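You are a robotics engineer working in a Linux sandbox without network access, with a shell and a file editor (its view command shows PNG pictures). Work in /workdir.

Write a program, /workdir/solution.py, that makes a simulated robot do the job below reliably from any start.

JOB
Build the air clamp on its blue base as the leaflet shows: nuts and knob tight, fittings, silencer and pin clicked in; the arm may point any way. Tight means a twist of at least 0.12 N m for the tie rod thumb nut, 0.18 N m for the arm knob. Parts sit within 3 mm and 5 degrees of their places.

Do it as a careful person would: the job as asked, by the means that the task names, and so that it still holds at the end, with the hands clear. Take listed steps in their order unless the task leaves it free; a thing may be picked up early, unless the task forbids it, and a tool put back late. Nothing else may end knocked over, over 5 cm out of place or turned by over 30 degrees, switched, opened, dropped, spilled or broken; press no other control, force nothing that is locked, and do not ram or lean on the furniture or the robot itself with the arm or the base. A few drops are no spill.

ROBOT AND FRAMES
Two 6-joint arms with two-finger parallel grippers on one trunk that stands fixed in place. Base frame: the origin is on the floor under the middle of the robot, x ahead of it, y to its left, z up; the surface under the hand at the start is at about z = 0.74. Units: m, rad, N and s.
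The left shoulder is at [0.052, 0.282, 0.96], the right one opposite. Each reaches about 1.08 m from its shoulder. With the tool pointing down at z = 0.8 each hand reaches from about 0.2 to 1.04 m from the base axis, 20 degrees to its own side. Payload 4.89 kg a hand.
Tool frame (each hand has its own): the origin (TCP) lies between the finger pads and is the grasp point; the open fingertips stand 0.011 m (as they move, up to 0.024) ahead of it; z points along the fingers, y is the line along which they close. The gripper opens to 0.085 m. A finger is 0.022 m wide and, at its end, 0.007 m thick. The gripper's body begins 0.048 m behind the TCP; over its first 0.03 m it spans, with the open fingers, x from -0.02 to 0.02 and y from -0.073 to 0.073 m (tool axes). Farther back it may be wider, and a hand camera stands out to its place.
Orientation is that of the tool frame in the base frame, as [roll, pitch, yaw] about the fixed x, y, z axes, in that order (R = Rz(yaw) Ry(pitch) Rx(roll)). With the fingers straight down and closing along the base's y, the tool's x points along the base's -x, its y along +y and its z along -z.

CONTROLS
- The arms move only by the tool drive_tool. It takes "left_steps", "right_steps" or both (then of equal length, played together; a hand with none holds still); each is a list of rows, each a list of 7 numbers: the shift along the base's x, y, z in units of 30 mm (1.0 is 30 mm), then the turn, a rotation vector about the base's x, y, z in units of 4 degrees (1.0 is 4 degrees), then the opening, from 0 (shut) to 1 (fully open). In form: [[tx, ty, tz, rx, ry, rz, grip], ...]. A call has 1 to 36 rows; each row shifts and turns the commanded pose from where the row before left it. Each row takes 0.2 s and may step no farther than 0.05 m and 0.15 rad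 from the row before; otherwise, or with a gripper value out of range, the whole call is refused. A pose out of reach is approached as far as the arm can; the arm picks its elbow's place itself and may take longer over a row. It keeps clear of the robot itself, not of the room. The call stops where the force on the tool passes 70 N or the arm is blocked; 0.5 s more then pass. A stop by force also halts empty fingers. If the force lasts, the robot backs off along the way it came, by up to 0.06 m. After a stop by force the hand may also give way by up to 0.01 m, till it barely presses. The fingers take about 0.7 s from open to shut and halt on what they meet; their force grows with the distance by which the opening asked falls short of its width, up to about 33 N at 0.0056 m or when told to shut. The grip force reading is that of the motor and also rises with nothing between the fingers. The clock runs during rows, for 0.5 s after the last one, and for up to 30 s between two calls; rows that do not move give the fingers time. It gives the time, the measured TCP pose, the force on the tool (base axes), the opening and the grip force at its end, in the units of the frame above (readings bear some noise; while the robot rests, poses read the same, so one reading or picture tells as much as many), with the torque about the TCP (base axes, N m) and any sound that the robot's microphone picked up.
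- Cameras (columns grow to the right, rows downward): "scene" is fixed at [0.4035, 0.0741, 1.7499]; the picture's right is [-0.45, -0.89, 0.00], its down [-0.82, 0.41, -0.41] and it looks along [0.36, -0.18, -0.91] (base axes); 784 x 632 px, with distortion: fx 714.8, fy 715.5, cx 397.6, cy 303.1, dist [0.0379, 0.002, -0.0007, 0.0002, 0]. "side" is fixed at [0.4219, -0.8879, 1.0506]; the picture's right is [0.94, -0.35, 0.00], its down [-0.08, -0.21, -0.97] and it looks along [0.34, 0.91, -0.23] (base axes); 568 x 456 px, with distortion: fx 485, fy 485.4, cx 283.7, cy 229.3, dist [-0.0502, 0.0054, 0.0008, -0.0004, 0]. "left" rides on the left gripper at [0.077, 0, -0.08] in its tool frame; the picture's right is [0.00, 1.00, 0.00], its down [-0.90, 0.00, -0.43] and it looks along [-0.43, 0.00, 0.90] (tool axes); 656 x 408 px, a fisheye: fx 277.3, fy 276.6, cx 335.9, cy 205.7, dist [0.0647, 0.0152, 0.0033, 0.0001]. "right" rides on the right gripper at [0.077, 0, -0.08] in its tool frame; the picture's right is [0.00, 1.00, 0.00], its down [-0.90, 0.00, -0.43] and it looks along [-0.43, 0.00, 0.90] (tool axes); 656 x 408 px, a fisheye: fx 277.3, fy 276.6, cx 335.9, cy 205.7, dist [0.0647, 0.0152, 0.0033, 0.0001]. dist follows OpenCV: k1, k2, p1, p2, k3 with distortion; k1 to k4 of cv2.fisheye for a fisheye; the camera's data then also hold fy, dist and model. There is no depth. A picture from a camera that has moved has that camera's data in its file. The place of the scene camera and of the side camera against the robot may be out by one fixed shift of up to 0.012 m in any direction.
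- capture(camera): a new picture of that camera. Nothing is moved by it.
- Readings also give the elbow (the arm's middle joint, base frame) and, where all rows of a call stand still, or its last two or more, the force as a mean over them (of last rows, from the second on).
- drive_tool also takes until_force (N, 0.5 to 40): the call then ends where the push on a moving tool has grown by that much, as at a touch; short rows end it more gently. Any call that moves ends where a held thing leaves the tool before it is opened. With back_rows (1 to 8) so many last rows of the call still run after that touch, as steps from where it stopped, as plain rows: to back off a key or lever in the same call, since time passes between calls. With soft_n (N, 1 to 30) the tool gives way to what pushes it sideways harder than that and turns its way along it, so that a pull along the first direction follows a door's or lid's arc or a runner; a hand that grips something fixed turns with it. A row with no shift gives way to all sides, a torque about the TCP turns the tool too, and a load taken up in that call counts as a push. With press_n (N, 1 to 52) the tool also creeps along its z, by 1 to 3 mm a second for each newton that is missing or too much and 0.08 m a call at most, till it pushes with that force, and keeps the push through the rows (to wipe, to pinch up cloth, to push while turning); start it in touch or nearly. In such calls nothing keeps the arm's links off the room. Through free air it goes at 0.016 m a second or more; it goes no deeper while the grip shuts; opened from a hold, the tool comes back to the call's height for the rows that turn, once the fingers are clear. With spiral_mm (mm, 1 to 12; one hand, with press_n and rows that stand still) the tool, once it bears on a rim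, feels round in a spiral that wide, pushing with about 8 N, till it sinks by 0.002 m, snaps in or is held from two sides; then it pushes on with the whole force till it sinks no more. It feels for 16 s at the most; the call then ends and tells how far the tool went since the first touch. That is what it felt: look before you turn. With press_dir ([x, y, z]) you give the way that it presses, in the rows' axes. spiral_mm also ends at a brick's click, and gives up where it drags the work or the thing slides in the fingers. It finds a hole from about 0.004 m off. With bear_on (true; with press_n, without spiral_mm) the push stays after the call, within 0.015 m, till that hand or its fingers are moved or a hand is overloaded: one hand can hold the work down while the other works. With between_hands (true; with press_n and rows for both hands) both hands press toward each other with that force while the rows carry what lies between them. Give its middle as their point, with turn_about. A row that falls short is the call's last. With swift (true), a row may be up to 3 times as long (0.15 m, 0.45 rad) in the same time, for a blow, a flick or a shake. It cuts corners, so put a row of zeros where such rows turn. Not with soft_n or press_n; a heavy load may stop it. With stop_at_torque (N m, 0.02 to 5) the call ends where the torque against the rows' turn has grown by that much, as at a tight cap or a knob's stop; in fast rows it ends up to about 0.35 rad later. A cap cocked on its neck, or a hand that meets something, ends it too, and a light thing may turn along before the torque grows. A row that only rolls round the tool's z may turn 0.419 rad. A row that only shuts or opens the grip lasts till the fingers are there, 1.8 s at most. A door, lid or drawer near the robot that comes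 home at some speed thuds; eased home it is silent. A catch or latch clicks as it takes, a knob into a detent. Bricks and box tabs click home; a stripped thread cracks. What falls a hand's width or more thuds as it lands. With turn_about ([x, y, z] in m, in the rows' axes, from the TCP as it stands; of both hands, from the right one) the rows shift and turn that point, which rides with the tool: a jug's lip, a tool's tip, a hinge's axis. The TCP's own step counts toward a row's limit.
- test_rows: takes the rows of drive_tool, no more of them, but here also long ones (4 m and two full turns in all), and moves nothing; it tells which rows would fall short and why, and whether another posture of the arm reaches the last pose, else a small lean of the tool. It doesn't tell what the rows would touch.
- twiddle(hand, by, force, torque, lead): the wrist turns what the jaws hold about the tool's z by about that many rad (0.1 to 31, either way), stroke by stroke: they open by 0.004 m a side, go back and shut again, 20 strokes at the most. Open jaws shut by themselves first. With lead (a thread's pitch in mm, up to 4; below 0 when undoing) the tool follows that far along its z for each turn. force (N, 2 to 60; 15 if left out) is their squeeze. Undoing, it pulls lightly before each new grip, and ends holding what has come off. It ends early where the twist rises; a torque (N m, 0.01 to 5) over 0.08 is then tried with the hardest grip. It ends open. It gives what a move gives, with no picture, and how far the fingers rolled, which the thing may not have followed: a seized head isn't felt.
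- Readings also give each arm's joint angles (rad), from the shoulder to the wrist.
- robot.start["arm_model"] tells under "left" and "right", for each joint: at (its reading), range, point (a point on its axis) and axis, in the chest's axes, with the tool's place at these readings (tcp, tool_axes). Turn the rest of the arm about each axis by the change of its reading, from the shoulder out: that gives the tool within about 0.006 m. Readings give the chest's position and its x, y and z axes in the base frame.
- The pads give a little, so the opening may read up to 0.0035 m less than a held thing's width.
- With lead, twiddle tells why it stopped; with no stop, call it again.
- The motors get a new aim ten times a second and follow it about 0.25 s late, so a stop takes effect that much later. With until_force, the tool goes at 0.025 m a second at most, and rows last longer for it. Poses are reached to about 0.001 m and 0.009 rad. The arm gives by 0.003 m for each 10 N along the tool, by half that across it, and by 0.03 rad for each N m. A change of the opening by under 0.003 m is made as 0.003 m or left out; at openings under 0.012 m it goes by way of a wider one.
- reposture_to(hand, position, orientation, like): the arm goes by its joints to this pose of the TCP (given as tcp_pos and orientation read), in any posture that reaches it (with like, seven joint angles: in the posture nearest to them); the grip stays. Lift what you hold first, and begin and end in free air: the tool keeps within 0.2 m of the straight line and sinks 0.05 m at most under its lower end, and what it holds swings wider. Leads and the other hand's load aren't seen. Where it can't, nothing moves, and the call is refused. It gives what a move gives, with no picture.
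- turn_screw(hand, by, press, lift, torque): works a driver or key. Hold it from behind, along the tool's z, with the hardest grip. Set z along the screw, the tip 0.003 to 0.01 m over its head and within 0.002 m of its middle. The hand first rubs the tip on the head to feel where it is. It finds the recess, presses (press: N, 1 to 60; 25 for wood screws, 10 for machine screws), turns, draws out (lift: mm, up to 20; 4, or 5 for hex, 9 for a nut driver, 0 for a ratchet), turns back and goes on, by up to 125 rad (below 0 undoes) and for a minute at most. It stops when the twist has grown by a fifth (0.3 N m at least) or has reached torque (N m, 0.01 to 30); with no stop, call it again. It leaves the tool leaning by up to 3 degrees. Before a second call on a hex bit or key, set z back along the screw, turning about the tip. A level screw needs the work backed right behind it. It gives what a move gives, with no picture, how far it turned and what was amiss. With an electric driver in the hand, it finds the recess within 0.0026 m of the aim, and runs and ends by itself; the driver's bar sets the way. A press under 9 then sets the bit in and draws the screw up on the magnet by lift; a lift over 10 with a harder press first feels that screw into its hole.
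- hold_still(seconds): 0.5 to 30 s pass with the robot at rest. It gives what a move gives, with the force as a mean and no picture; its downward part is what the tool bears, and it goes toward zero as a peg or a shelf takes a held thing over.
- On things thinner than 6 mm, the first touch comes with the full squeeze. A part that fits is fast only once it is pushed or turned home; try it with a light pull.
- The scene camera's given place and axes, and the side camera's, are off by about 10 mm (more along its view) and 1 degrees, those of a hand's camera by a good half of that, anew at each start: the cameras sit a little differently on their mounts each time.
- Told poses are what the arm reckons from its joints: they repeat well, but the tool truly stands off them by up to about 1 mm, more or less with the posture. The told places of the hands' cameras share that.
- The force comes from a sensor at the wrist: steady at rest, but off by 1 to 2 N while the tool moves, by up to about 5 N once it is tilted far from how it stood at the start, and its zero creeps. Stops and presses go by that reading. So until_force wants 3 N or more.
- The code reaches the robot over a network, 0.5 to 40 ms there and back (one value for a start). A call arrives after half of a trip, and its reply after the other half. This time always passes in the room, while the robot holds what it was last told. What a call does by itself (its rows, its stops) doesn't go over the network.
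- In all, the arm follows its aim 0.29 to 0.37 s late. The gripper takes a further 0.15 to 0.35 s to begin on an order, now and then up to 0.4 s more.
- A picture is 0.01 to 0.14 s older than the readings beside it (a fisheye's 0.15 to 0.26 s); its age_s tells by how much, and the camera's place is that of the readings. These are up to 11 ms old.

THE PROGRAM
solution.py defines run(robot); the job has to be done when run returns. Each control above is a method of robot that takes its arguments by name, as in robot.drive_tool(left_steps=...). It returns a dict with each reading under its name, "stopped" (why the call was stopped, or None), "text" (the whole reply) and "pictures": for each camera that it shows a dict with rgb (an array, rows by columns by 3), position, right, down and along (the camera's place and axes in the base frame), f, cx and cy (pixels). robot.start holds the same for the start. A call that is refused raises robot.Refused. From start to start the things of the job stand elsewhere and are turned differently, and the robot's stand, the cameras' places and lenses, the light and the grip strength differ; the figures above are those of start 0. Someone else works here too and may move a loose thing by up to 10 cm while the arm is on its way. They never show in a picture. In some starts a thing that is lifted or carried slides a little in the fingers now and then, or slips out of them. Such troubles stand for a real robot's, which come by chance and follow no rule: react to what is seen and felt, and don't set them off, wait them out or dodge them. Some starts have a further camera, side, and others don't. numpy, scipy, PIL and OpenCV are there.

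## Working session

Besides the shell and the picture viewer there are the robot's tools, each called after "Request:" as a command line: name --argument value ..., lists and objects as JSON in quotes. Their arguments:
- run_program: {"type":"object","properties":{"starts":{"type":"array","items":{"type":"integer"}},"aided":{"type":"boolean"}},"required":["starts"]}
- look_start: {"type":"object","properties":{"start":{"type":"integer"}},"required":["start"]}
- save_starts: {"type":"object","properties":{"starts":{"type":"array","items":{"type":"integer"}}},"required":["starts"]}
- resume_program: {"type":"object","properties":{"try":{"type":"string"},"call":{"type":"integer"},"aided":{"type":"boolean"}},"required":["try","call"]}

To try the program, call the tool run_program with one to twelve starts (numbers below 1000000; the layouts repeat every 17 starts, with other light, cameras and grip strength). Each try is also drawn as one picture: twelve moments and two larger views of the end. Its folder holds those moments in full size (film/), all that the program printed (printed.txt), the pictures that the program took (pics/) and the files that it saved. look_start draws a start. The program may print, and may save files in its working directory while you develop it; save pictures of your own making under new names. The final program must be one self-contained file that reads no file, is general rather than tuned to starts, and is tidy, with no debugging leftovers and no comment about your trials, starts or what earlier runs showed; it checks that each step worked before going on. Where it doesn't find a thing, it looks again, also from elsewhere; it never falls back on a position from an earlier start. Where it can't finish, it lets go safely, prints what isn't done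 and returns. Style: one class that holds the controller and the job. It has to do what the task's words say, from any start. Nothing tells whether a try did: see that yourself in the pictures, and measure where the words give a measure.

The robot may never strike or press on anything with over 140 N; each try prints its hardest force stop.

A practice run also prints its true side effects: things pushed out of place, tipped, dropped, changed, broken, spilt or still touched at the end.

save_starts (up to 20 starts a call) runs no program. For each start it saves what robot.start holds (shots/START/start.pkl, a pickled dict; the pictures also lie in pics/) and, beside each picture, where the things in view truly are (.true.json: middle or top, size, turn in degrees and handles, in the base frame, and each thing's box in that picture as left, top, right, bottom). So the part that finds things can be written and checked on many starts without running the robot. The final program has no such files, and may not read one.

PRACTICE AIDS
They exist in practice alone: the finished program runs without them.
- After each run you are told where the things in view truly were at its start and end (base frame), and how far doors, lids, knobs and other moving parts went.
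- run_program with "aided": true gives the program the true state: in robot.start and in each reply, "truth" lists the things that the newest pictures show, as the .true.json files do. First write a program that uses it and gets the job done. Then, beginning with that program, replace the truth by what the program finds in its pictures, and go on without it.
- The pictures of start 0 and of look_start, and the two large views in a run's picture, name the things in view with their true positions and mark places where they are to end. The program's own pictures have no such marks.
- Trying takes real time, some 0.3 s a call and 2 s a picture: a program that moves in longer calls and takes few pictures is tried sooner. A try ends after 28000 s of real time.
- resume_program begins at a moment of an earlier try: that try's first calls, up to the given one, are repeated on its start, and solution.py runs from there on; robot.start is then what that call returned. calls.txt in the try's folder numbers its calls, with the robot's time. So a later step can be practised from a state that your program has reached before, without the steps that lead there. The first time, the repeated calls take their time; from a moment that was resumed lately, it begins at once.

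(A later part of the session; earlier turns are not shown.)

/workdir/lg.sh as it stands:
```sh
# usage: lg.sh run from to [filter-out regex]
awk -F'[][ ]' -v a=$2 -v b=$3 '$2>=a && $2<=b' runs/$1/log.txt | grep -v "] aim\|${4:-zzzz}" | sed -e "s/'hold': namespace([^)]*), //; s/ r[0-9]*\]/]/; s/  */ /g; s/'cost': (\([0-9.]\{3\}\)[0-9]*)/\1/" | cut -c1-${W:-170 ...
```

Request:
run_program --starts '[9,10,11,12,13,14,15,16]' --aided true

```text
start 9: the program ran to its end; ended at 1636 s after 717 calls; force stops 0; side effects: none; picture: runs/036_start9/film.png
truly, at the start (base frame, m): cylinder gasket middle [0.814, 0.348, 0.755], turned -89.0 degrees; cylinder gasket middle [0.894, 0.344, 0.755], turned -84.0 degrees; buffer ring middle [0.782, 0.272, 0.744], turned -90.0 degrees; buffer ring middle [0.75, 0.453, 0.744], turned 58.0 degrees; cylinder barrel middle [0.696, 0.166, 0.765], turned -82.0 degrees; piston rod middle [0.644, 0.058, 0.8], turned -75.0 degrees; piston ring middle [0.702, 0.292, 0.744], turned 142.0 degrees; cylinder head middle [0.913, 0.191, 0.749], turned 134.0 degrees; rod bush middle [0.868, -0.264, 0.752], turned 121.0 degrees; rod wiper middle [0.797, -0.309, 0.744], turned 99.0 degrees; clamp arm middle [0.661, -0.089, 0.747], turned -63.0 degrees; tie rod thumb nut middle [0.824, 0.213, 0.751], turned -168.0 degrees; tie rod thumb nut middle [1.054, -0.184, 0.751], turned -3.0 degrees; tie rod thumb nut middle [0.824, -0.159, 0.751], turned 105.0 degrees; tie rod thumb nut middle [1.05, -0.227, 0.751], turned 68.0 degrees; arm knob middle [0.701, 0.011, 0.749], turned 166.0 degrees
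truly, at the end (base frame, m): cylinder gasket middle [0.865, 0.04, 0.767], turned 90.0 degrees; cylinder gasket middle [0.864, 0.04, 0.82], turned 89.0 degrees; buffer ring middle [0.864, 0.039, 0.8], turned -134.0 degrees; buffer ring middle [0.865, 0.04, 0.77], turned -32.0 degrees; cylinder barrel middle [0.864, 0.04, 0.794], turned -91.0 degrees; piston rod middle [0.864, 0.039, 0.834], turned -108.0 degrees; piston ring middle [0.864, 0.04, 0.792], turned 99.0 degrees; cylinder head middle [0.864, 0.039, 0.831], turned 90.0 degrees; rod bush middle [0.864, 0.039, 0.836], turned 123.0 degrees; rod wiper middle [0.864, 0.039, 0.852], turned 139.0 degrees; clamp arm middle [0.858, 0.01, 0.874], turned -102.0 degrees; tie rod thumb nut middle [0.883, 0.004, 0.851], turned 154.0 degrees; tie rod thumb nut middle [0.845, 0.076, 0.851], turned -30.0 degrees; tie rod thumb nut middle [0.845, 0.004, 0.851], turned 101.0 degrees; tie rod thumb nut middle [0.883, 0.076, 0.851], turned 94.0 degrees; arm knob middle [0.864, 0.038, 0.891], turned 42.0 degrees
10 236 TROUBLE the fingers missed the nut
The air clamp is built.
calls 717 real 2573 cpu 124

start 10: the program ran to its end; ended at 400 s after 176 calls; force stops 0; side effects: none; picture: runs/036_start10/film.png
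truly, at the start (base frame, m): cylinder gasket middle [0.815, 0.295, 0.755], turned -90.0 degrees; cylinder gasket middle [0.907, 0.292, 0.755], turned -87.0 degrees; buffer ring middle [0.649, 0.344, 0.744], turned -34.0 degrees; buffer ring middle [0.715, 0.332, 0.744], turned -72.0 degrees; cylinder barrel middle [0.853, 0.117, 0.765], turned 21.0 degrees; piston rod middle [0.694, 0.269, 0.8], turned -162.0 degrees; piston ring middle [0.738, 0.017, 0.744], turned -116.0 degrees; cylinder head middle [0.742, 0.443, 0.749], turned -11.0 degrees; rod bush middle [0.872, -0.143, 0.752], turned -33.0 degrees; rod wiper middle [0.679, 0.038, 0.744], turned -83.0 degrees; clamp arm middle [0.657, -0.105, 0.747], turned 148.0 degrees; tie rod thumb nut middle [0.956, -0.348, 0.751], turned -172.0 degrees; tie rod thumb nut middle [0.975, -0.077, 0.751], turned -32.0 degrees; tie rod thumb nut middle [0.655, -0.269, 0.751], turned 155.0 degrees; tie rod thumb nut middle [0.92, -0.233, 0.751], turned -156.0 degrees; arm knob middle [0.814, -0.209, 0.749], turned 163.0 degrees
truly, at the end (base frame, m): cylinder gasket middle [0.815, 0.295, 0.755], turned -90.0 degrees; cylinder gasket middle [0.907, 0.292, 0.755], turned -87.0 degrees; buffer ring middle [0.826, 0.192, 0.744], turned -80.0 degrees; buffer ring middle [0.74, 0.18, 0.744], turned -101.0 degrees; cylinder barrel middle [0.853, 0.117, 0.765], turned 21.0 degrees; piston rod middle [0.694, 0.269, 0.8], turned -162.0 degrees; piston ring middle [0.738, 0.017, 0.744], turned -116.0 degrees; cylinder head middle [0.742, 0.443, 0.749], turned -11.0 degrees; rod bush middle [0.872, -0.143, 0.752], turned -33.0 degrees; rod wiper middle [0.679, 0.038, 0.744], turned -83.0 degrees; clamp arm middle [0.657,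 -0.105, 0.747], turned 148.0 degrees; tie rod thumb nut middle [0.956, -0.348, 0.751], turned -172.0 degrees; tie rod thumb nut middle [0.975, -0.077, 0.751], turned -32.0 degrees; tie rod thumb nut middle [0.655, -0.269, 0.751], turned 155.0 degrees; tie rod thumb nut middle [0.92, -0.233, 0.751], turned -156.0 degrees; arm knob middle [0.814, -0.209, 0.749], turned 163.0 degrees
0 75 TROUBLE the left hand has no free way
0 86 TROUBLE the left hand has no free way
0 99 TROUBLE the buffer ring is not where it was
0 120 TROUBLE the left hand has no free way
0 137 TROUBLE the left hand has no free way
0 154 TROUBLE the left hand has no free way
0 171 TROUBLE the left hand has no free way
Stopped, as the left hand has no free way. Not done: buffer ring, gasket, barrel, piston rod, piston ring, buffer ring, gasket, head, bush, wiper, nut, nut, nut, nut, arm, knob, silencer, fitting, fitting, pin
calls 176 real 458 cpu 75

start 11: the program ran to its end; ended at 1027 s after 521 calls; force stops 0; side effects: none; picture: runs/036_start11/film.png
truly, at the start (base frame, m): cylinder gasket middle [0.815, 0.245, 0.755], turned -90.0 degrees; cylinder gasket middle [0.904, 0.242, 0.755], turned -91.0 degrees; buffer ring middle [0.89, 0.065, 0.744], turned -128.0 degrees; buffer ring middle [0.767, 0.336, 0.744], turned 175.0 degrees; cylinder barrel middle [0.771, 0.115, 0.765], turned -1.0 degrees; piston rod middle [0.984, 0.097, 0.8], turned -35.0 degrees; piston ring middle [0.689, -0.01, 0.744], turned 52.0 degrees; cylinder head middle [0.665, -0.101, 0.749], turned 145.0 degrees; rod bush middle [0.952, -0.234, 0.752], turned 26.0 degrees; rod wiper middle [0.741, 0.058, 0.744], turned 2.0 degrees; clamp arm middle [0.725, 0.219, 0.747], turned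 105.0 degrees; tie rod thumb nut middle [0.898, -0.322, 0.751], turned -20.0 degrees; tie rod thumb nut middle [0.627, -0.379, 0.751], turned 51.0 degrees; tie rod thumb nut middle [0.803, -0.479, 0.751], turned -46.0 degrees; tie rod thumb nut middle [0.677, -0.297, 0.751], turned 42.0 degrees; arm knob middle [0.848, -0.207, 0.749], turned 88.0 degrees
truly, at the end (base frame, m): cylinder gasket middle [0.815, 0.245, 0.755], turned -90.0 degrees; cylinder gasket middle [0.904, 0.242, 0.755], turned -91.0 degrees; buffer ring middle [0.89, 0.065, 0.744], turned -128.0 degrees; buffer ring middle [0.661, 0.32, 0.744], turned -171.0 degrees; cylinder barrel middle [0.771, 0.115, 0.765], turned -1.0 degrees; piston rod middle [0.984, 0.097, 0.8], turned -35.0 degrees; piston ring middle [0.689, -0.01, 0.744], turned 52.0 degrees; cylinder head middle [0.665, -0.101, 0.749], turned 145.0 degrees; rod bush middle [0.952, -0.234, 0.752], turned 26.0 degrees; rod wiper middle [0.741, 0.058, 0.744], turned 2.0 degrees; clamp arm middle [0.725, 0.219, 0.747], turned 105.0 degrees; tie rod thumb nut middle [0.898, -0.322, 0.751], turned -20.0 degrees; tie rod thumb nut middle [0.627, -0.379, 0.751], turned 51.0 degrees; tie rod thumb nut middle [0.803, -0.479, 0.751], turned -46.0 degrees; tie rod thumb nut middle [0.677, -0.297, 0.751], turned 42.0 degrees; arm knob middle [0.848, -0.207, 0.749], turned 88.0 degrees
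0 134 TROUBLE no buffer ring can be taken
0 202 TROUBLE no buffer ring can be taken
0 276 TROUBLE no buffer ring can be taken
0 290 TROUBLE the fingers missed the buffer ring
0 370 TROUBLE no buffer ring can be taken
0 444 TROUBLE no buffer ring can be taken
0 518 TROUBLE no buffer ring can be taken
Stopped, as no buffer ring can be taken. Not done: buffer ring, gasket, barrel, piston rod, piston ring, buffer ring, gasket, head, bush, wiper, nut, nut, nut, nut, arm, knob, silencer, fitting, fitting, pin
calls 521 real 1213 cpu 300

start 12: the program ran to its end; ended at 2408 s after 1044 calls; force stops 0; side effects: none; picture: runs/036_start12/film.png
truly, at the start (base frame, m): cylinder gasket middle [0.819, 0.196, 0.755], turned -92.0 degrees; cylinder gasket middle [0.906, 0.196, 0.755], turned -90.0 degrees; buffer ring middle [0.856, -0.262, 0.744], turned -110.0 degrees; buffer ring middle [0.655, -0.129, 0.744], turned -124.0 degrees; cylinder barrel middle [0.948, 0.061, 0.765], turned 14.0 degrees; piston rod middle [0.664, 0.05, 0.8], turned -68.0 degrees; piston ring middle [0.778, 0.329, 0.744], turned -19.0 degrees; cylinder head middle [0.824, 0.051, 0.749], turned 72.0 degrees; rod bush middle [0.63, -0.183, 0.752], turned 81.0 degrees; rod wiper middle [0.818, -0.402, 0.744], turned -121.0 degrees; clamp arm middle [0.708, -0.212, 0.747], turned -23.0 degrees; tie rod thumb nut middle [0.73, -0.095, 0.751], turned -100.0 degrees; tie rod thumb nut middle [0.727, 0.076, 0.751], turned -3.0 degrees; tie rod thumb nut middle [0.89, -0.381, 0.751], turned -68.0 degrees; tie rod thumb nut middle [0.952, -0.148, 0.751], turned -102.0 degrees; arm knob middle [0.643, -0.338, 0.749], turned 156.0 degrees
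truly, at the end (base frame, m): cylinder gasket middle [0.864, -0.11, 0.767], turned -91.0 degrees; cylinder gasket middle [0.864, -0.111, 0.82], turned -90.0 degrees; buffer ring middle [0.864, -0.11, 0.8], turned -88.0 degrees; buffer ring middle [0.864, -0.11, 0.77], turned -63.0 degrees; cylinder barrel middle [0.864, -0.11, 0.794], turned 90.0 degrees; piston rod middle [0.864, -0.111, 0.834], turned -83.0 degrees; piston ring middle [0.864, -0.11, 0.792], turned -64.0 degrees; cylinder head middle [0.864, -0.111, 0.831], turned 90.0 degrees; rod bush middle [0.864, -0.111, 0.836], turned 82.0 degrees; rod wiper middle [0.864, -0.11, 0.852], turned -90.0 degrees; clamp arm middle [0.708, -0.212, 0.747], turned -23.0 degrees; tie rod thumb nut middle [0.845, -0.146, 0.851], turned -98.0 degrees; tie rod thumb nut middle [0.883, -0.146, 0.851], turned -82.0 degrees; tie rod thumb nut middle [0.845, -0.074, 0.851], turned -27.0 degrees; tie rod thumb nut middle [0.883, -0.074, 0.851], turned 4.0 degrees; arm knob middle [0.643, -0.338, 0.749], turned 156.0 degrees
4 129 TROUBLE the piston ring is not where it was
12 365 TROUBLE the nut slipped out of the fingers
12 453 TROUBLE the nut does not become tight
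12 521 TROUBLE the nut does not become tight
13 639 TROUBLE the nut does not become tight
13 701 TROUBLE the nut does not become tight
13 769 TROUBLE the nut does not become tight
13 837 TROUBLE the nut does not become tight
13 905 TROUBLE the nut does not become tight
13 973 TROUBLE the nut does not become tight
13 1041 TROUBLE the nut does not become tight
Stopped, as the nut does not become tight. Not done: nut, arm, knob, silencer, fitting, fitting, pin
calls 1044 real 3196 cpu 111

start 13: the program ran to its end; ended at 1649 s after 711 calls; force stops 0; side effects: none; picture: runs/036_start13/film.png
truly, at the start (base frame, m): cylinder gasket middle [0.825, 0.345, 0.755], turned -89.0 degrees; cylinder gasket middle [0.903, 0.344, 0.755], turned -98.0 degrees; buffer ring middle [0.971, 0.082, 0.744], turned -105.0 degrees; buffer ring middle [0.808, 0.47, 0.744], turned -161.0 degrees; cylinder barrel middle [0.897, 0.193, 0.765], turned 167.0 degrees; piston rod middle [0.801, -0.143, 0.8], turned -130.0 degrees; piston ring middle [0.758, 0.223, 0.744], turned 112.0 degrees; cylinder head middle [0.656, 0.317, 0.749], turned 46.0 degrees; rod bush middle [0.659, -0.278, 0.752], turned -54.0 degrees; rod wiper middle [0.851, -0.277, 0.744], turned -27.0 degrees; clamp arm middle [0.651, 0.0, 0.747], turned -10.0 degrees; tie rod thumb nut middle [0.95, 0.131, 0.751], turned -173.0 degrees; tie rod thumb nut middle [0.67, -0.19, 0.751], turned -2.0 degrees; tie rod thumb nut middle [0.909, -0.066, 0.751], turned 161.0 degrees; tie rod thumb nut middle [0.898, -0.183, 0.751], turned 115.0 degrees; arm knob middle [0.864, -0.119, 0.749], turned -63.0 degrees
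truly, at the end (base frame, m): cylinder gasket middle [0.865, 0.039, 0.82], turned -90.0 degrees; cylinder gasket middle [0.864, 0.04, 0.767], turned 90.0 degrees; buffer ring middle [0.864, 0.04, 0.8], turned -76.0 degrees; buffer ring middle [0.864, 0.04, 0.77], turned 123.0 degrees; cylinder barrel middle [0.864, 0.04, 0.794], turned 90.0 degrees; piston rod middle [0.864, 0.04, 0.834], turned -108.0 degrees; piston ring middle [0.864, 0.041, 0.792], turned 100.0 degrees; cylinder head middle [0.864, 0.039, 0.831], turned -91.0 degrees; rod bush middle [0.864, 0.039, 0.836], turned -36.0 degrees; rod wiper middle [0.864, 0.039, 0.852], turned -12.0 degrees; clamp arm middle [0.858, 0.011, 0.875], turned -102.0 degrees; tie rod thumb nut middle [0.883, 0.075, 0.851], turned -157.0 degrees; tie rod thumb nut middle [0.845, 0.004, 0.851], turned -9.0 degrees; tie rod thumb nut middle [0.845, 0.076, 0.851], turned 82.0 degrees; tie rod thumb nut middle [0.883, 0.003, 0.851], turned 157.0 degrees; arm knob middle [0.864, 0.039, 0.891], turned -177.0 degrees
2 103 TROUBLE the barrel is not where it was
12 367 TROUBLE the nut slipped out of the fingers
The air clamp is built.
calls 711 real 2518 cpu 149

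start 14: the program ran to its end; ended at 1091 s after 618 calls; force stops 0; side effects: none; picture: runs/036_start14/film.png
truly, at the start (base frame, m): cylinder gasket middle [0.817, 0.24, 0.755], turned -93.0 degrees; cylinder gasket middle [0.903, 0.245, 0.755], turned -90.0 degrees; buffer ring middle [0.722, -0.064, 0.744], turned 167.0 degrees; buffer ring middle [0.929, 0.134, 0.744], turned 60.0 degrees; cylinder barrel middle [0.965, -0.072, 0.765], turned 94.0 degrees; piston rod middle [0.669, 0.063, 0.8], turned -124.0 degrees; piston ring middle [0.717, 0.235, 0.744], turned -3.0 degrees; cylinder head middle [0.825, 0.086, 0.749], turned 88.0 degrees; rod bush middle [0.755, -0.115, 0.752], turned -85.0 degrees; rod wiper middle [0.837, -0.167, 0.744], turned -43.0 degrees; clamp arm middle [0.667, -0.37, 0.747], turned -37.0 degrees; tie rod thumb nut middle [0.727, 0.031, 0.751], turned -119.0 degrees; tie rod thumb nut middle [0.754, -0.019, 0.751], turned 81.0 degrees; tie rod thumb nut middle [0.815, -0.344, 0.751], turned -78.0 degrees; tie rod thumb nut middle [0.664, -0.23, 0.751], turned -56.0 degrees; arm knob middle [0.78, -0.265, 0.749], turned 48.0 degrees
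truly, at the end (base frame, m): cylinder gasket middle [0.817, 0.24, 0.755], turned -93.0 degrees; cylinder gasket middle [0.864, -0.059, 0.767], turned -90.0 degrees; buffer ring middle [0.864, -0.06, 0.77], turned -133.0 degrees; buffer ring middle [0.929, 0.134, 0.744], turned 60.0 degrees; cylinder barrel middle [0.965, -0.072, 0.765], turned 94.0 degrees; piston rod middle [0.669, 0.063, 0.8], turned -124.0 degrees; piston ring middle [0.717, 0.235, 0.744], turned -3.0 degrees; cylinder head middle [0.8, 0.1, 0.749], turned 90.0 degrees; rod bush middle [0.755, -0.115, 0.752], turned -85.0 degrees; rod wiper middle [0.8, -0.18, 0.744], turned -58.0 degrees; clamp arm middle [0.667, -0.37, 0.747], turned -37.0 degrees; tie rod thumb nut middle [0.727, 0.031, 0.751], turned -119.0 degrees; tie rod thumb nut middle [0.754, -0.019, 0.751], turned 81.0 degrees; tie rod thumb nut middle [0.815, -0.344, 0.751], turned -78.0 degrees; tie rod thumb nut middle [0.664, -0.23, 0.751], turned -56.0 degrees; arm knob middle [0.78, -0.265, 0.749], turned 48.0 degrees
1 87 TROUBLE the gasket is not where it was
2 177 TROUBLE no barrel can be taken
2 245 TROUBLE no barrel can be taken
2 319 TROUBLE no barrel can be taken
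2 393 TROUBLE no barrel can be taken
2 467 TROUBLE no barrel can be taken
2 541 TROUBLE no barrel can be taken
2 615 TROUBLE no barrel can be taken
Stopped, as no barrel can be taken. Not done: barrel, piston rod, piston ring, buffer ring, gasket, head, bush, wiper, nut, nut, nut, nut, arm, knob, silencer, fitting, fitting, pin
calls 618 real 1252 cpu 179

start 15: the program ran to its end; ended at 1669 s after 712 calls; force stops 0; side effects: none; picture: runs/036_start15/film.png
truly, at the start (base frame, m): cylinder gasket middle [0.81, 0.35, 0.755], turned -88.0 degrees; cylinder gasket middle [0.9, 0.347, 0.755], turned -95.0 degrees; buffer ring middle [0.935, 0.277, 0.744], turned -116.0 degrees; buffer ring middle [0.71, 0.355, 0.744], turned 111.0 degrees; cylinder barrel middle [0.855, 0.193, 0.765], turned 170.0 degrees; piston rod middle [0.97, 0.214, 0.8], turned 14.0 degrees; piston ring middle [0.737, 0.285, 0.744], turned -86.0 degrees; cylinder head middle [0.683, 0.134, 0.749], turned 90.0 degrees; rod bush middle [0.802, -0.11, 0.752], turned -155.0 degrees; rod wiper middle [0.879, -0.176, 0.744], turned -29.0 degrees; clamp arm middle [0.638, -0.194, 0.747], turned -105.0 degrees; tie rod thumb nut middle [0.823, -0.157, 0.751], turned 162.0 degrees; tie rod thumb nut middle [0.966, -0.158, 0.751], turned 27.0 degrees; tie rod thumb nut middle [0.949, -0.002, 0.751], turned 165.0 degrees; tie rod thumb nut middle [0.871, -0.324, 0.751], turned 31.0 degrees; arm knob middle [0.984, -0.05, 0.749], turned -82.0 degrees
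truly, at the end (base frame, m): cylinder gasket middle [0.864, 0.039, 0.82], turned -90.0 degrees; cylinder gasket middle [0.865, 0.039, 0.767], turned 90.0 degrees; buffer ring middle [0.864, 0.04, 0.77], turned 35.0 degrees; cylinder barrel middle [0.865, 0.04, 0.794], turned 90.0 degrees; piston rod middle [0.865, 0.04, 0.834], turned -5.0 degrees; piston ring middle [0.865, 0.041, 0.792], turned -131.0 degrees; cylinder head middle [0.865, 0.04, 0.831], turned 90.0 degrees; rod bush middle [0.865, 0.04, 0.836], turned -120.0 degrees; rod wiper middle [0.865, 0.04, 0.852], turned -35.0 degrees; clamp arm middle [0.865, 0.011, 0.875], turned -90.0 degrees; tie rod thumb nut middle [0.883, 0.004, 0.851], turned -168.0 degrees; tie rod thumb nut middle [0.883, 0.076, 0.851], turned 26.0 degrees; tie rod thumb nut middle [0.845, 0.076, 0.851], turned 41.0 degrees; tie rod thumb nut middle [0.845, 0.004, 0.851], turned 49.0 degrees; arm knob middle [0.865, 0.04, 0.891], turned 178.0 degrees; pressure pin middle [0.865, -0.021, 0.877], turned -157.0 degrees
19 657 TROUBLE the pin is not in its hole
The air clamp is built.
calls 712 real 2424 cpu 146

start 16: the program ran to its end; ended at 1521 s after 705 calls; force stops 0; side effects: none; picture: runs/036_start16/film.png
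truly, at the start (base frame, m): cylinder gasket middle [0.815, 0.201, 0.755], turned -89.0 degrees; cylinder gasket middle [0.903, 0.195, 0.755], turned -90.0 degrees; buffer ring middle [0.625, 0.073, 0.744], turned -47.0 degrees; buffer ring middle [0.773, 0.11, 0.744], turned -84.0 degrees; cylinder barrel middle [0.727, 0.007, 0.765], turned 91.0 degrees; piston rod middle [0.639, -0.03, 0.8], turned 77.0 degrees; piston ring middle [0.755, 0.281, 0.744], turned -92.0 degrees; cylinder head middle [0.866, 0.057, 0.749], turned -120.0 degrees; rod bush middle [0.986, -0.048, 0.752], turned -53.0 degrees; rod wiper middle [0.72, -0.236, 0.744], turned 101.0 degrees; clamp arm middle [0.66, -0.298, 0.747], turned -67.0 degrees; tie rod thumb nut middle [0.808, -0.28, 0.751], turned 47.0 degrees; tie rod thumb nut middle [0.863, -0.308, 0.751], turned 141.0 degrees; tie rod thumb nut middle [0.719, -0.545, 0.751], turned 62.0 degrees; tie rod thumb nut middle [0.882, -0.468, 0.751], turned 102.0 degrees; arm knob middle [0.738, -0.173, 0.749], turned 52.0 degrees
truly, at the end (base frame, m): cylinder gasket middle [0.864, -0.11, 0.767], turned -90.0 degrees; cylinder gasket middle [0.864, -0.111, 0.82], turned -90.0 degrees; buffer ring middle [0.864, -0.11, 0.77], turned -3.0 degrees; buffer ring middle [0.864, -0.111, 0.8], turned -156.0 degrees; cylinder barrel middle [0.864, -0.11, 0.794], turned 90.0 degrees; piston rod middle [0.865, -0.11, 0.834], turned 1.0 degrees; piston ring middle [0.865, -0.111, 0.792], turned 174.0 degrees; cylinder head middle [0.865, -0.11, 0.831], turned -90.0 degrees; rod bush middle [0.864, -0.11, 0.836], turned -34.0 degrees; rod wiper middle [0.864, -0.11, 0.852], turned 118.0 degrees; clamp arm middle [0.861, -0.081, 0.875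], turned 97.0 degrees; tie rod thumb nut middle [0.845, -0.146, 0.851], turned 63.0 degrees; tie rod thumb nut middle [0.883, -0.146, 0.851], turned 94.0 degrees; tie rod thumb nut middle [0.845, -0.074, 0.851], turned 13.0 degrees; tie rod thumb nut middle [0.883, -0.074, 0.851], turned 126.0 degrees; arm knob middle [0.865, -0.109, 0.891], turned -79.0 degrees
The air clamp is built.
calls 705 real 2447 cpu 111
```

View /workdir/runs/036_start16/film.png

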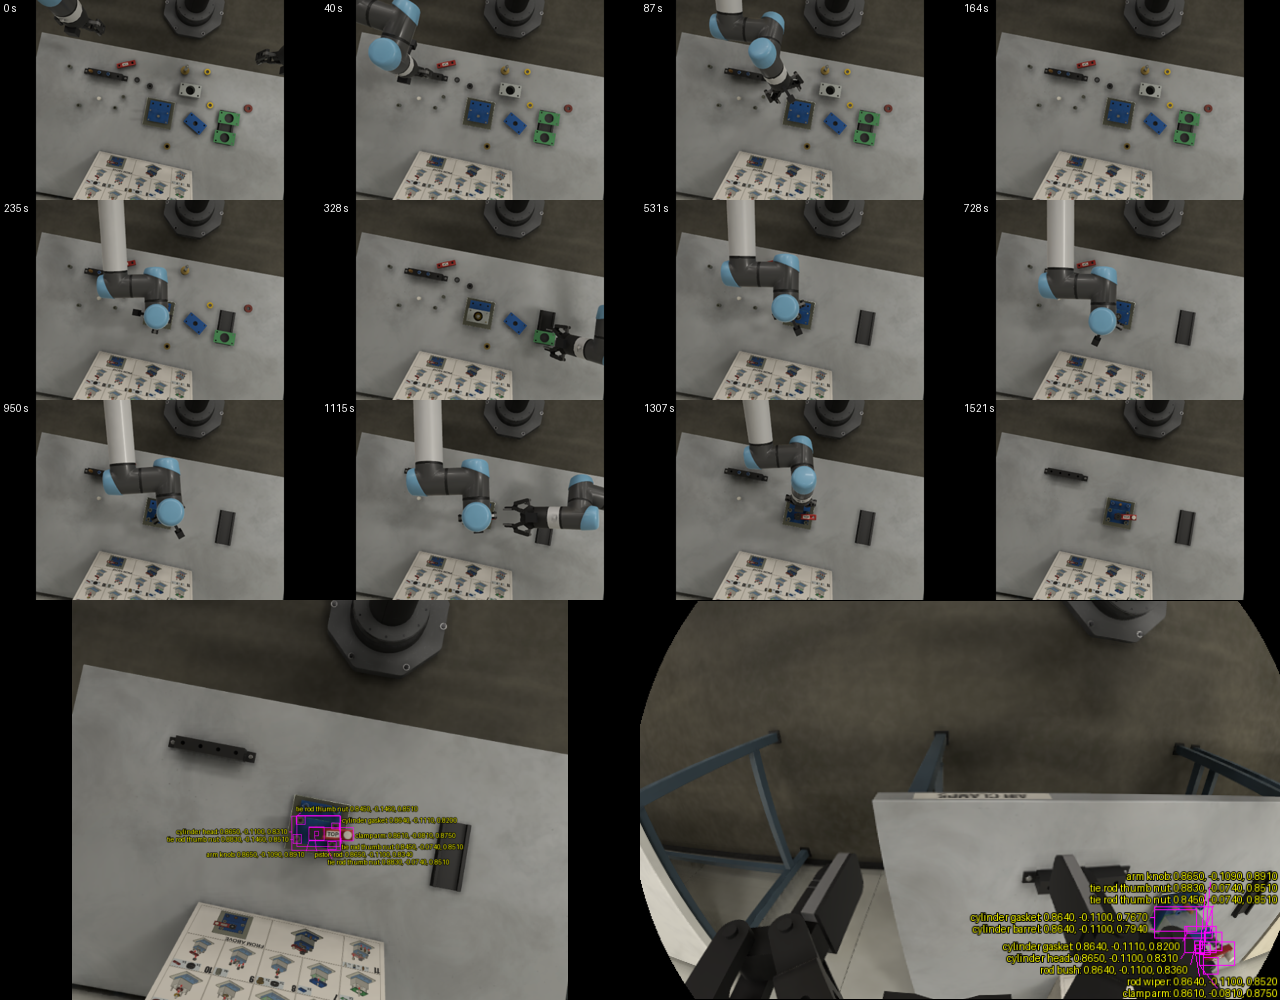

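```bash
cd /workdir; ls runs/036_start16 | grep -v "^my_\|^state" ; ls runs/036_start16/film; grep -n "STEP" runs/036_start16/log.txt | awk '{print $1,$2,$6,$7}' | tr '\n' ';'; W=200 ./lg.sh 036_start16 440 710 "truth-est\|stroke" | cut -c1-190
```

```text
calls.txt
film
film.png
log.txt
pics
printed.txt
solution.py
00_0s.png
01_40s.png
02_87s.png
03_164s.png
04_235s.png
05_328s.png
06_531s.png
07_728s.png
08_950s.png
09_1115s.png
10_1307s.png
11_1521s.png
18:[68 127s 0 buffer;30:[83 190s 1 gasket;42:[97 214s 2 barrel;54:[112 239s 3 piston;66:[127 267s 4 piston;78:[141 293s 5 buffer;90:[155 317s 6 gasket;102:[170 349s 7 head;116:[188 406s 8 bush;131:[204 438s 9 wiper;146:[220 468s 10 nut;173:[296 636s 11 nut;195:[352 758s 12 nut;219:[418 902s 13 nut;241:[477 1032s 14 arm;255:[504 1083s 15 knob;284:[586 1271s 16 silencer;302:[614 1327s 17 fitting;319:[642 1401s 18 fitting;336:[670 1453s 19 pin;[461 999s] CALL drive_tool stopped in row 14 (right hand): the torque grew by the amount asked; the commanded pose is now the measured one None
[467 1014s] CALL drive_tool stopped in row 26 (right hand): the torque grew by the amount asked; the commanded pose is now the measured one None
[467 1014s] tighten [-0.11, 0.09, -0.01] -72.88 15.10 stopped in row 26 (right hand): the torque grew by the amount asked; the commanded pose is now the measured one
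[471 1018s] follow head 1 [ 1.4 -0.178 -0. ] -0.35 2.42
[477 1032s] follow head 4 [ 0.716 -0.165 -0. ] -0.12 2.40
[477 1032s] === STEP 14 arm MB 343
[481 1040s] square 12.50
[487 1052s] square 8.70
[489 1055s] plan arm [ 0.659 -0.298 0.74 ] 0.56 right take [ 0.659 -0.298 0.766 -66.99 0. ] put [ 0.859 -0.082 0.894 100. 0. ] 0 aside 0.00
[491 1060s] confirm arm 2.85 [0.46 0.534 0. ] -66.98
[494 1065s] gripped arm 22.00 21.80
[495 1065s] slide arm 0.12 2.54
[499 1077s] slide arm 0.72 2.25
[501 1080s] touch arm [ 0.867 0.075 -0.1 ] [0.2, 0.4, 0.8] 0
[504 1083s] follow head 1 [ 0.732 -0.254 -0. ] 0.06 2.16
[504 1083s] seated arm -4.00 2.19
[504 1083s] === STEP 15 knob MB 343
[504 1083s] plan knob [ 0.738 -0.173 0.74 ] 0.00 right take [ 0.738 -0.173 0.77 15.001 0. ] put [ 0.864 -0.11 0.919 15.018 0. ] 0 aside 0.00
[506 1090s] confirm knob 2.45 [0.058 0.148 0. ] 0.00
[509 1095s] gripped knob 27.50 27.40
[510 1095s] slide knob -0.16 2.06
[513 1100s] slide knob -0.45 1.86
[515 1103s] touch knob [0.056 0.287 0.402] [0.2, 0.8, 1.4] 0
[517 1105s] screw knob right [ 0.864 -0.11 0.919 15.018 0. ]
[522 1119s] fork [-0.271 -0.086 -0.688] 24.90 [-0.4, 1.7, 2.8]
[553 1203s] CALL drive_tool stopped in row 3 (right hand): the torque grew by the amount asked; the commanded pose is now the measured one None
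[559 1218s] tighten [-0.07, 0.05, 0.14] -31.40 28.10 None
[563 1224s] CALL drive_tool stopped in row 2 (right hand): the torque grew by the amount asked; the commanded pose is now the measured one None
[569 1238s] tighten [-0.12, 0.1, 0.2] -31.28 27.30 None
[573 1244s] CALL drive_tool stopped in row 2 (right hand): the torque grew by the amount asked; the commanded pose is now the measured one None
[579 1258s] CALL drive_tool stopped in row 22 (right hand): the torque grew by the amount asked; the commanded pose is now the measured one None
[579 1258s] tighten [-0.06, 0.1, 0.03] -18.51 27.30 stopped in row 22 (right hand): the torque grew by the amount asked; the commanded pose is now the measured one
[586 1271s] follow head 1 [ 1. 0.021 -0. ] -0.04 2.66
[586 1271s] === STEP 16 silencer MB 343
[586 1271s] plan silencer [ 0.723 -0.44 0.761] 2.26 right take [ 0.721 -0.44 0.799 -15.453 18. ] put [ 0.811 -0.11 0.796 0.018 18. ] 0 aside 0.00
[588 1279s] confirm silencer 1.64 [-0.8 0.799 0. ] -0.48
[591 1283s] gripped silencer 13.90 13.80
[592 1283s] slide silencer 10.70 0.85
[595 1292s] slide silencer 10.71 0.71
[597 1294s] touch silencer [-0.17 0.028 6.512] [0.5, 0.1, 0.5] 0
[598 1299s] CALL drive_tool stopped in row 8 (right hand): it sank and bears again, or is held from two sides; the commanded pose is now the measure None
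[598 1299s] press 4 {'spiral_mm': 2} -0.30 None True
[599 1300s] spiral silencer [-1.116 0.012 -0.16 ] [1.6, 1.6, 0.0]
[603 1309s] top silencer -0.24 right [ 0.816 -0.11 0.821 0.018 14. ]
[604 1311s] CALL drive_tool snap
[604 1311s] press 20 {} 17.90 snap False
[605 1312s] pressed [ 0.241 0.469 -1.74 ]
[608 1315s] follow head 1 [ 1.309 -0.265 -0. ] -0.06 2.80
[614 1327s] follow head 4 [ 0.837 -0.105 -0. ] 0.15 2.25
[614 1327s] === STEP 17 fitting MB 343
[614 1327s] plan fitting [ 0.723 -0.4 0.761] 1.76 right take [ 0.719 -0.399 0.799 -15. 14. ] put [ 0.809 -0.076 0.796 0.018 14. ] 0 aside 0.00
[616 1339s] confirm fitting 1.92 [-0.611 0.307 0. ] 0.00
[619 1344s] gripped fitting 14.80 15.00
[620 1344s] slide fitting 0 0.59
[623 1352s] slide fitting 0 0.48
[625 1354s] touch fitting [ 0.066 -0.371 7.026] [0.9, 0.5, 0.4] 0
[626 1372s] press 4 {'spiral_mm': 2} 3.50 None False
[627 1373s] spiral fitting [-0.85 0.41 0.225] [1.4, -2.8, 3.2]
[631 1383s] top fitting -0.04 right [ 0.816 -0.076 0.814 0.018 14. ]
[632 1385s] CALL drive_tool snap
[632 1385s] press 20 {} 18.20 snap False
[633 1386s] pressed [-0.515 0.271 -1.64 ]
[636 1389s] follow head 1 [ 1.462 -0.167 0. ] 0.05 2.36
[642 1401s] follow head 4 [ 0.916 -0.188 0. ] 0.16 2.17
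[642 1401s] === STEP 18 fitting MB 343
[642 1401s] plan fitting [ 0.723 -0.36 0.761] 1.78 right take [ 0.719 -0.36 0.799 0. 10. ] put [ 0.809 -0.145 0.796 15.018 10. ] 0 aside 0.00
[644 1409s] confirm fitting 2.01 [-0.037 0.186 0. ] 0.00
[647 1414s] gripped fitting 14.80 15.00
[648 1414s] slide fitting -0.14 0.89
[651 1419s] slide fitting -0.14 0.40
[653 1422s] touch fitting [0.228 0.212 0.229] [0.5, 0.1, 0.4] 0
[657 1432s] top fitting -0.14 right [ 0.817 -0.144 0.814 0.018 14. ]
[658 1434s] press 20 {} 17.90 None False
[659 1435s] pressed [ 0.887 0.469 -0.64 ]
[660 1437s] CALL drive_tool snap
[660 1437s] press 26 {} 14.10 snap False
[661 1438s] pressed [ 0.687 0.669 -1.94 ]
[664 1441s] follow head 1 [1.494 0.264 0. ] 0.87 2.71
[670 1453s] follow head 4 [ 0.854 -0.165 -0. ] -0.26 2.24
[670 1453s] === STEP 19 pin MB 343
[676 1467s] arm 2.37 98.56 [ 1.109 -0.026 128. ]
[676 1467s] plan pin [ 0.835 -0.381 0.74 ] 0.28 right take [ 0.835 -0.381 0.791 -0. 0. ] put [ 0.856 -0.05 0.909 15.018 0. ] 0 aside 0.00
[678 1473s] confirm pin 1.91 [ 0.189 0.565 -0. ] -0.00
[681 1477s] gripped pin 15.70 16.00
[682 1477s] slide pin 0 0.26
[685 1486s] slide pin 0 0.02
[687 1489s] touch pin [ 0.402 0.558 -0.302] [0.3, 1.0, 0.9] 0
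[691 1496s] top pin -0.58 right [ 0.856 -0.049 0.923 15.018 0. ]
[692 1498s] CALL drive_tool snap
[692 1498s] press 20 {} 17.50 snap False
[693 1499s] pressed [ 0.033 1.215 -2.183]
[696 1501s] follow head 1 [ 1.338 -0.458 -0. ] -0.03 2.43
[702 1513s] follow head 4 [ 0.816 -0.241 -0. ] 0.03 2.22
```

```bash
cd /workdir; W=200 ./lg.sh 036_start12 250 640 "truth-est\|CALL" | sed 's/; the commanded.*//; s/stopped in //; s/ (right hand): the torque grew by the amount asked/ STOP/' | cut -c1-150
```

```text
[251 534s] screw nut right [ 0.845 -0.146 0.881 30.044 0. ]
[256 546s] stroke 0.86 14.80 5.00 [-0.9, 0.6, -0.1] [-0.12, -0.1, 0.03]
[260 556s] stroke 1.72 15.10 6.60 [-0.5, 1.4, -0.3] [-0.03, -0.04, 0.05]
[264 567s] stroke 2.58 15.10 7.60 [-0.8, 0.6, -0.1] [-0.09, -0.04, 0.04]
[268 578s] stroke 3.45 15.70 9.20 [-0.4, 0.3, -1.3] [-0.04, -0.01, 0.03]
[272 589s] stroke 4.31 15.90 9.20 [-0.3, -0.1, -0.7] [0.02, -0.1, 0.0]
[276 600s] stroke 5.17 15.90 9.80 [0.0, 0.9, -2.6] [-0.13, 0.0, 0.01]
[280 611s] stroke 6.03 15.10 7.80 [-0.1, 0.6, -0.4] [-0.04, -0.03, 0.03]
[286 625s] tighten [-0.18, -0.03, 0.02] 1.09 15.10 row 21 STOP
[290 629s] follow head 1 [-0.882 -0.881 -0. ] -0.07 2.64
[296 641s] follow head 4 [-0.631 -0.731 -0. ] -0.02 2.50
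[296 641s] === STEP 11 nut MB 345
[296 641s] plan nut [0.727 0.077 0.74 ] 0.07 right take [ 0.727 0.077 0.775 30.001 0. ] put [ 0.883 -0.146 0.881 -29.956 0. ] 0 aside 0.00
[298 647s] confirm nut 1.92 [-0.041 -0.45 -0. ] 0.00
[301 652s] gripped nut 15.70 15.70
[302 652s] slide nut 0.05 1.45
[305 661s] slide nut 0.85 0.71
[307 663s] touch nut [ 0.254 -0.541 -0.098] [0.4, 0.2, 0.2] 0
[309 666s] screw nut right [ 0.883 -0.146 0.881 -29.956 0. ]
[314 676s] stroke 0.86 14.80 8.00 [-4.2, -1.6, -1.0] [-0.08, 0.11, 0.04]
[318 686s] stroke 1.73 14.80 7.00 [-4.1, 1.6, -0.3] [-0.02, -0.03, 0.04]
[322 696s] stroke 2.59 14.80 6.60 [-2.4, 2.2, -1.1] [-0.11, 0.1, 0.04]
[326 706s] stroke 3.45 14.80 6.90 [-2.7, 1.4, -0.3] [0.02, 0.04, 0.04]
[330 716s] stroke 4.31 14.80 6.40 [-3.0, 0.8, -0.4] [0.02, -0.05, 0.04]
[334 726s] stroke 5.17 14.80 6.20 [-3.5, 1.0, -0.7] [-0.03, 0.03, 0.05]
[338 735s] stroke 6.04 15.90 9.70 [-1.5, 1.5, 0.0] [0.01, 0.11, 0.05]
[342 746s] stroke 6.90 15.70 8.80 [0.0, 0.8, -1.0] [-0.07, 0.05, 0.06]
[346 754s] stroke 7.14 15.70 10.20 [-1.3, 0.4, -0.7] [-0.02, 0.01, 0.02]
[352 768s] tighten [-0.08, 0.06, 0.04] -73.68 15.10 row 28 STOP
[356 772s] follow head 1 [-0.313 -0.664 -0. ] 0.02 2.38
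[356 772s] === STEP 12 nut MB 345
[356 772s] plan nut [ 0.891 -0.381 0.74 ] 0.33 right take [ 0.891 -0.381 0.775 0. 0. ] put [ 0.883 -0.074 0.881 30.044 0. ] 0 aside 0.00
[358 777s] confirm nut 1.76 [-0.166 0.055 -0. ] 0.00
[361 782s] gripped nut 14.80 15.70
[362 782s] slide nut 0.03 1.91
[365 786s] LOST nut [ 0.89 -0.379 0.88 ] [([0.845, -0.146, 0.851], -98.0, 0), ([0.883, -0.147, 0.851], -83.0, 0), ([0.841, -0.312, 0.754], -86.0, 40),
[365 786s] TROUBLE the nut slipped out of the fingers
[373 801s] fallen nut [(0.77, ([ 842., -311., 746.]), 86), ((0.57), ([ 734., -466., 747.]), 93)]
[379 833s] fallen nut [(1.1, ([ 844., -307., 748.]), 90)]
[379 833s] plan nut [ 0.952 -0.148 0.74 ] 3.77 right take [ 0.949 -0.146 0.777 150.001 -10. ] put [ 0.883 -0.078 0.883 -89.956 -10. ] 0 aside 0.00
[381 843s] confirm nut 2.13 [ 0.081 -0.139 -0. ] 0.00
[384 848s] gripped nut 14.80 15.70
[385 848s] slide nut 0 0.65
[389 866s] slide nut 0 0.51
[391 868s] touch nut [ 0.074 0.249 -0.193] [0.2, 0.5, -0.3] 0
[393 871s] screw nut right [ 0.883 -0.074 0.881 30.044 0. ]
[398 887s] stroke 0.86 15.70 8.80 [-1.8, -2.1, 0.0] [-0.07, -0.07, 0.04]
[402 896s] stroke 1.72 15.70 9.60 [-3.1, -3.0, -0.6] [-0.02, 0.05, 0.04]
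[406 906s] stroke 2.59 15.90 10.20 [-0.1, 0.5, -0.7] [-0.13, -0.01, 0.02]
[410 917s] stroke 3.45 15.90 10.20 [0.0, 1.0, -2.7] [-0.14, 0.02, 0.0]
[414 929s] stroke 4.31 15.90 10.00 [-0.5, 0.6, -3.1] [-0.1, 0.02, 0.0]
[418 940s] stroke 5.17 14.80 7.00 [-2.0, -2.4, -0.3] [-0.11, 0.11, 0.03]
[422 950s] stroke 6.03 15.70 8.40 [-0.3, 1.3, -0.3] [-0.11, 0.0, 0.01]
[426 962s] stroke 6.89 15.10 7.70 [0.0, -0.2, -0.6] [-0.01, -0.04, 0.02]
[430 973s] stroke 7.75 15.10 6.50 [0.4, 0.4, -0.1] [-0.14, 0.02, 0.02]
[434 984s] stroke 8.62 14.80 6.20 [0.9, 0.4, -0.5] [-0.07, -0.02, 0.03]
[438 994s] stroke 9.48 14.80 6.20 [2.9, 0.2, -0.5] [-0.14, -0.12, 0.05]
[442 1006s] stroke 10.34 14.80 6.10 [-0.3, 0.5, -0.1] [-0.08, -0.06, -0.03]
[446 1017s] stroke 11.20 14.80 6.30 [0.9, 0.5, -0.5] [-0.03, 0.04, -0.05]
[450 1028s] stroke 12.06 14.80 6.40 [-1.7, -0.6, -0.7] [-0.03, -0.07, 0.02]
[453 1032s] TROUBLE the nut does not become tight
[461 1047s] follow head 3 [-0.373 -0.547 -0. ] -0.09 2.42
[461 1047s] screw nut right [ 0.883 -0.074 0.881 30.044 0. ]
[466 1061s] stroke 0.86 14.80 7.30 [0.3, -0.3, -0.5] [-0.07, -0.08, 0.0]
[470 1072s] stroke 1.72 14.80 6.70 [-0.1, 0.1, 0.5] [-0.18, 0.07, 0.0]
[474 1084s] stroke 2.58 15.10 6.20 [1.8, -1.4, -0.8] [-0.06, -0.11, 0.0]
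[478 1096s] stroke 3.45 15.10 5.90 [1.9, -0.8, -1.2] [-0.15, -0.09, 0.01]
[482 1107s] stroke 4.31 15.10 6.00 [4.1, 0.2, -0.8] [-0.1, 0.02, 0.0]
[486 1118s] stroke 5.17 15.10 6.90 [2.3, -1.5, -0.2] [-0.04, 0.02, -0.01]
[490 1128s] stroke 6.03 15.10 6.70 [3.3, -0.5, -0.6] [-0.05, 0.02, -0.04]
[494 1140s] stroke 6.89 15.10 6.50 [-0.1, 0.3, -0.5] [-0.05, -0.04, -0.04]
[498 1151s] stroke 7.76 15.10 5.70 [2.2, -1.4, -1.0] [-0.09, 0.02, 0.01]
[502 1162s] stroke 8.62 15.10 6.30 [2.1, -0.7, 0.2] [-0.11, -0.03, 0.02]
[506 1174s] stroke 9.48 15.10 6.50 [1.7, -1.2, -0.7] [-0.13, -0.05, 0.0]
[510 1185s] stroke 10.34 15.10 6.80 [2.5, -0.2, -1.1] [-0.2, 0.04, -0.05]
[514 1196s] stroke 11.20 15.10 7.20 [-1.3, -1.4, -1.0] [-0.03, 0.02, -0.05]
[518 1207s] stroke 12.06 15.10 6.80 [0.1, 0.1, -0.5] [-0.06, 0.1, 0.01]
[521 1212s] TROUBLE the nut does not become tight
[529 1226s] follow head 3 [-0.561 -0.493 -0. ] -0.22 2.41
[529 1226s] screw nut right [ 0.883 -0.074 0.881 30.044 0. ]
[534 1236s] stroke 0.02 15.70 10.10 [-0.1, 0.0, -1.1] [-0.08, 0.03, 0.04]
[540 1247s] tighten [-0.17, 0.0, -0.01] 8.82 15.10 row 16 STOP
[544 1251s] follow head 1 [ 0.071 -0.653 -0. ] -0.07 2.72
[544 1251s] === STEP 13 nut MB 345
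[544 1251s] plan nut [ 0.854 -0.304 0.748] 10.01 right take [ 0.838 -0.308 0.768 16.666 0. ] put None 0 aside 0.00
[546 1255s] confirm nut 1.64 [ 0.047 0.241 -0. ] 17.35
[549 1260s] gripped nut 14.80 15.70
[550 1260s] slide nut 0.38 1.44
[551 1262s] set down nut [ 0.794 -0.28 0.767 0.044 0. ] 10.11 0
[555 1268s] plan nut [ 0.811 -0.28 0.748] 8.28 right take [ 0.785 -0.28 0.767 0.32 26. ] put None 0 aside 0.00
[557 1271s] confirm nut 1.83 [-0.022 0.627 -0. ] 1.05
[560 1275s] gripped nut 14.80 15.70
[561 1275s] slide nut 0.08 0.82
[562 1277s] set down nut [ 0.809 -0.296 0.767 -59.956 -60. ] 3.53 0
[566 1287s] plan nut [ 0.8 -0.28 0.74] 0.08 right take [ 0.8 -0.28 0.775 0.19 0. ] put [ 0.845 -0.074 0.881 -29.956 0. ] 0 aside 0.00
[568 1293s] confirm nut 1.98 [ 0.133 0.033 -0. ] -59.81
[571 1298s] gripped nut 15.70 15.70
[572 1298s] slide nut -0.06 2.16
[575 1306s] slide nut 0.29 1.75
[577 1308s] touch nut [ 0.122 -0.027 -6.197] [0.4, -0.4, -0.3] 0
[579 1311s] screw nut right [ 0.845 -0.074 0.881 -29.956 0. ]
[584 1321s] stroke 0.86 15.70 7.10 [0.2, 1.1, -0.6] [-0.17, 0.02, 0.03]
[588 1331s] stroke 1.72 15.70 9.10 [0.0, 0.0, -0.6] [-0.13, 0.05, 0.03]
[592 1341s] stroke 2.58 15.90 10.10 [-0.4, 0.3, -0.4] [-0.07, -0.05, 0.03]
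[596 1351s] stroke 3.45 15.90 10.40 [-0.4, 0.2, -0.5] [-0.07, -0.04, 0.03]
[600 1361s] stroke 4.31 15.90 9.60 [0.4, -0.1, -0.2] [-0.08, 0.09, 0.02]
[604 1370s] stroke 5.17 14.80 7.50 [1.3, -0.4, -0.2] [-0.08, 0.04, 0.03]
[608 1380s] stroke 6.03 14.80 6.30 [0.2, -0.2, -1.0] [0.0, 0.03, 0.02]
[612 1390s] stroke 6.89 14.80 6.30 [0.4, -0.1, -0.6] [-0.07, 0.08, 0.02]
[616 1400s] stroke 7.75 14.80 6.90 [0.0, 1.0, -0.8] [-0.14, 0.0, 0.04]
[620 1409s] stroke 8.62 14.80 6.80 [-0.4, -0.2, -1.1] [-0.08, 0.0, 0.02]
[624 1419s] stroke 9.48 14.80 6.20 [0.1, 0.1, -1.1] [-0.04, 0.04, 0.03]
[628 1428s] stroke 10.34 14.80 6.40 [0.5, -0.3, -1.1] [-0.01, 0.1, 0.04]
[632 1438s] stroke 11.20 14.80 6.30 [-0.7, 0.4, -0.7] [-0.13, -0.07, 0.04]
[636 1448s] stroke 12.06 14.80 6.60 [0.5, 0.4, -1.1] [-0.08, 0.07, 0.02]
[639 1452s] TROUBLE the nut does not become tight
```

```bash
cd /workdir; for s in 9 13 15 16; do echo == $s; grep -h "tighten\|STEP 1[0-6]" runs/036_start$s/log.txt | sed 's/; the commanded.*//; s/stopped in //; s/ (.* hand): the torque grew by the amount asked/ STOP/; s/ r[0-9]*\]/]/; s/MB.*//' | awk '/STEP/{printf "\n%s %s: ", $5,$6; next} {$1="";$2="";$3=""; printf "%s |", $0}'; echo; done
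```

```text
== 9

10 nut:    [0.02, 0.0, 0.0] 10.31 15.40 row 12 STOP |
11 nut:    [-0.07, 0.14, 0.0] -33.80 15.40 row 23 STOP |
12 nut:    [0.03, 0.09, -0.08] 38.67 14.70 row 15 STOP |
13 nut:    [-0.05, 0.06, 0.05] -41.83 15.40 row 25 STOP |
14 arm: 
15 knob:    [-0.01, 0.01, 0.16] -32.09 28.20 None |   [-0.02, 0.02, 0.24] -31.91 27.50 None |   [0.0, 0.03, -0.02] -17.30 27.20 row 23 STOP |
16 silencer: 
== 13

10 nut:    [-0.07, -0.06, -0.02] -9.11 14.90 row 23 STOP |
11 nut:    [0.04, 0.06, 0.02] -30.60 15.20 row 21 STOP |
12 nut:    [-0.03, 0.19, -0.02] 11.40 15.20 row 28 STOP |
13 nut:    [0.06, 0.18, -0.02] -18.68 15.20 row 13 STOP |
14 arm: 
15 knob:    [0.02, 0.16, 0.15] -30.71 27.20 None |   [-0.06, 0.17, 0.26] -27.22 27.60 None |   [0.02, 0.29, -0.01] 2.12 27.20 row 13 STOP |
16 silencer: 
== 15

10 nut:    [-0.01, 0.06, -0.03] 2.81 15.00 row 15 STOP |
11 nut:    [-0.05, 0.05, 0.0] -40.51 15.00 row 28 STOP |
12 nut:    [-0.01, -0.05, -0.01] 14.61 15.00 row 27 STOP |
13 nut:    [-0.03, -0.07, 0.01] -15.41 15.00 row 13 STOP |
14 arm: 
15 knob:    [-0.06, -0.06, 0.2] -30.60 27.30 None |   [-0.06, -0.07, -0.01] -17.02 27.30 row 23 STOP |
16 silencer: 
== 16

10 nut:    [-0.13, -0.04, 0.16] -14.61 14.80 None |   [-0.07, 0.03, -0.01] 26.87 15.10 row 8 STOP |
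11 nut:    [-0.12, 0.06, 0.01] -35.18 15.10 row 10 STOP |
12 nut:    [-0.12, 0.11, -0.01] -4.53 15.10 row 22 STOP |
13 nut:    [-0.11, 0.09, -0.01] -72.88 15.10 row 26 STOP |
14 arm: 
15 knob:    [-0.07, 0.05, 0.14] -31.40 28.10 None |   [-0.12, 0.1, 0.2] -31.28 27.30 None |   [-0.06, 0.1, 0.03] -18.51 27.30 row 22 STOP |
16 silencer: 
```

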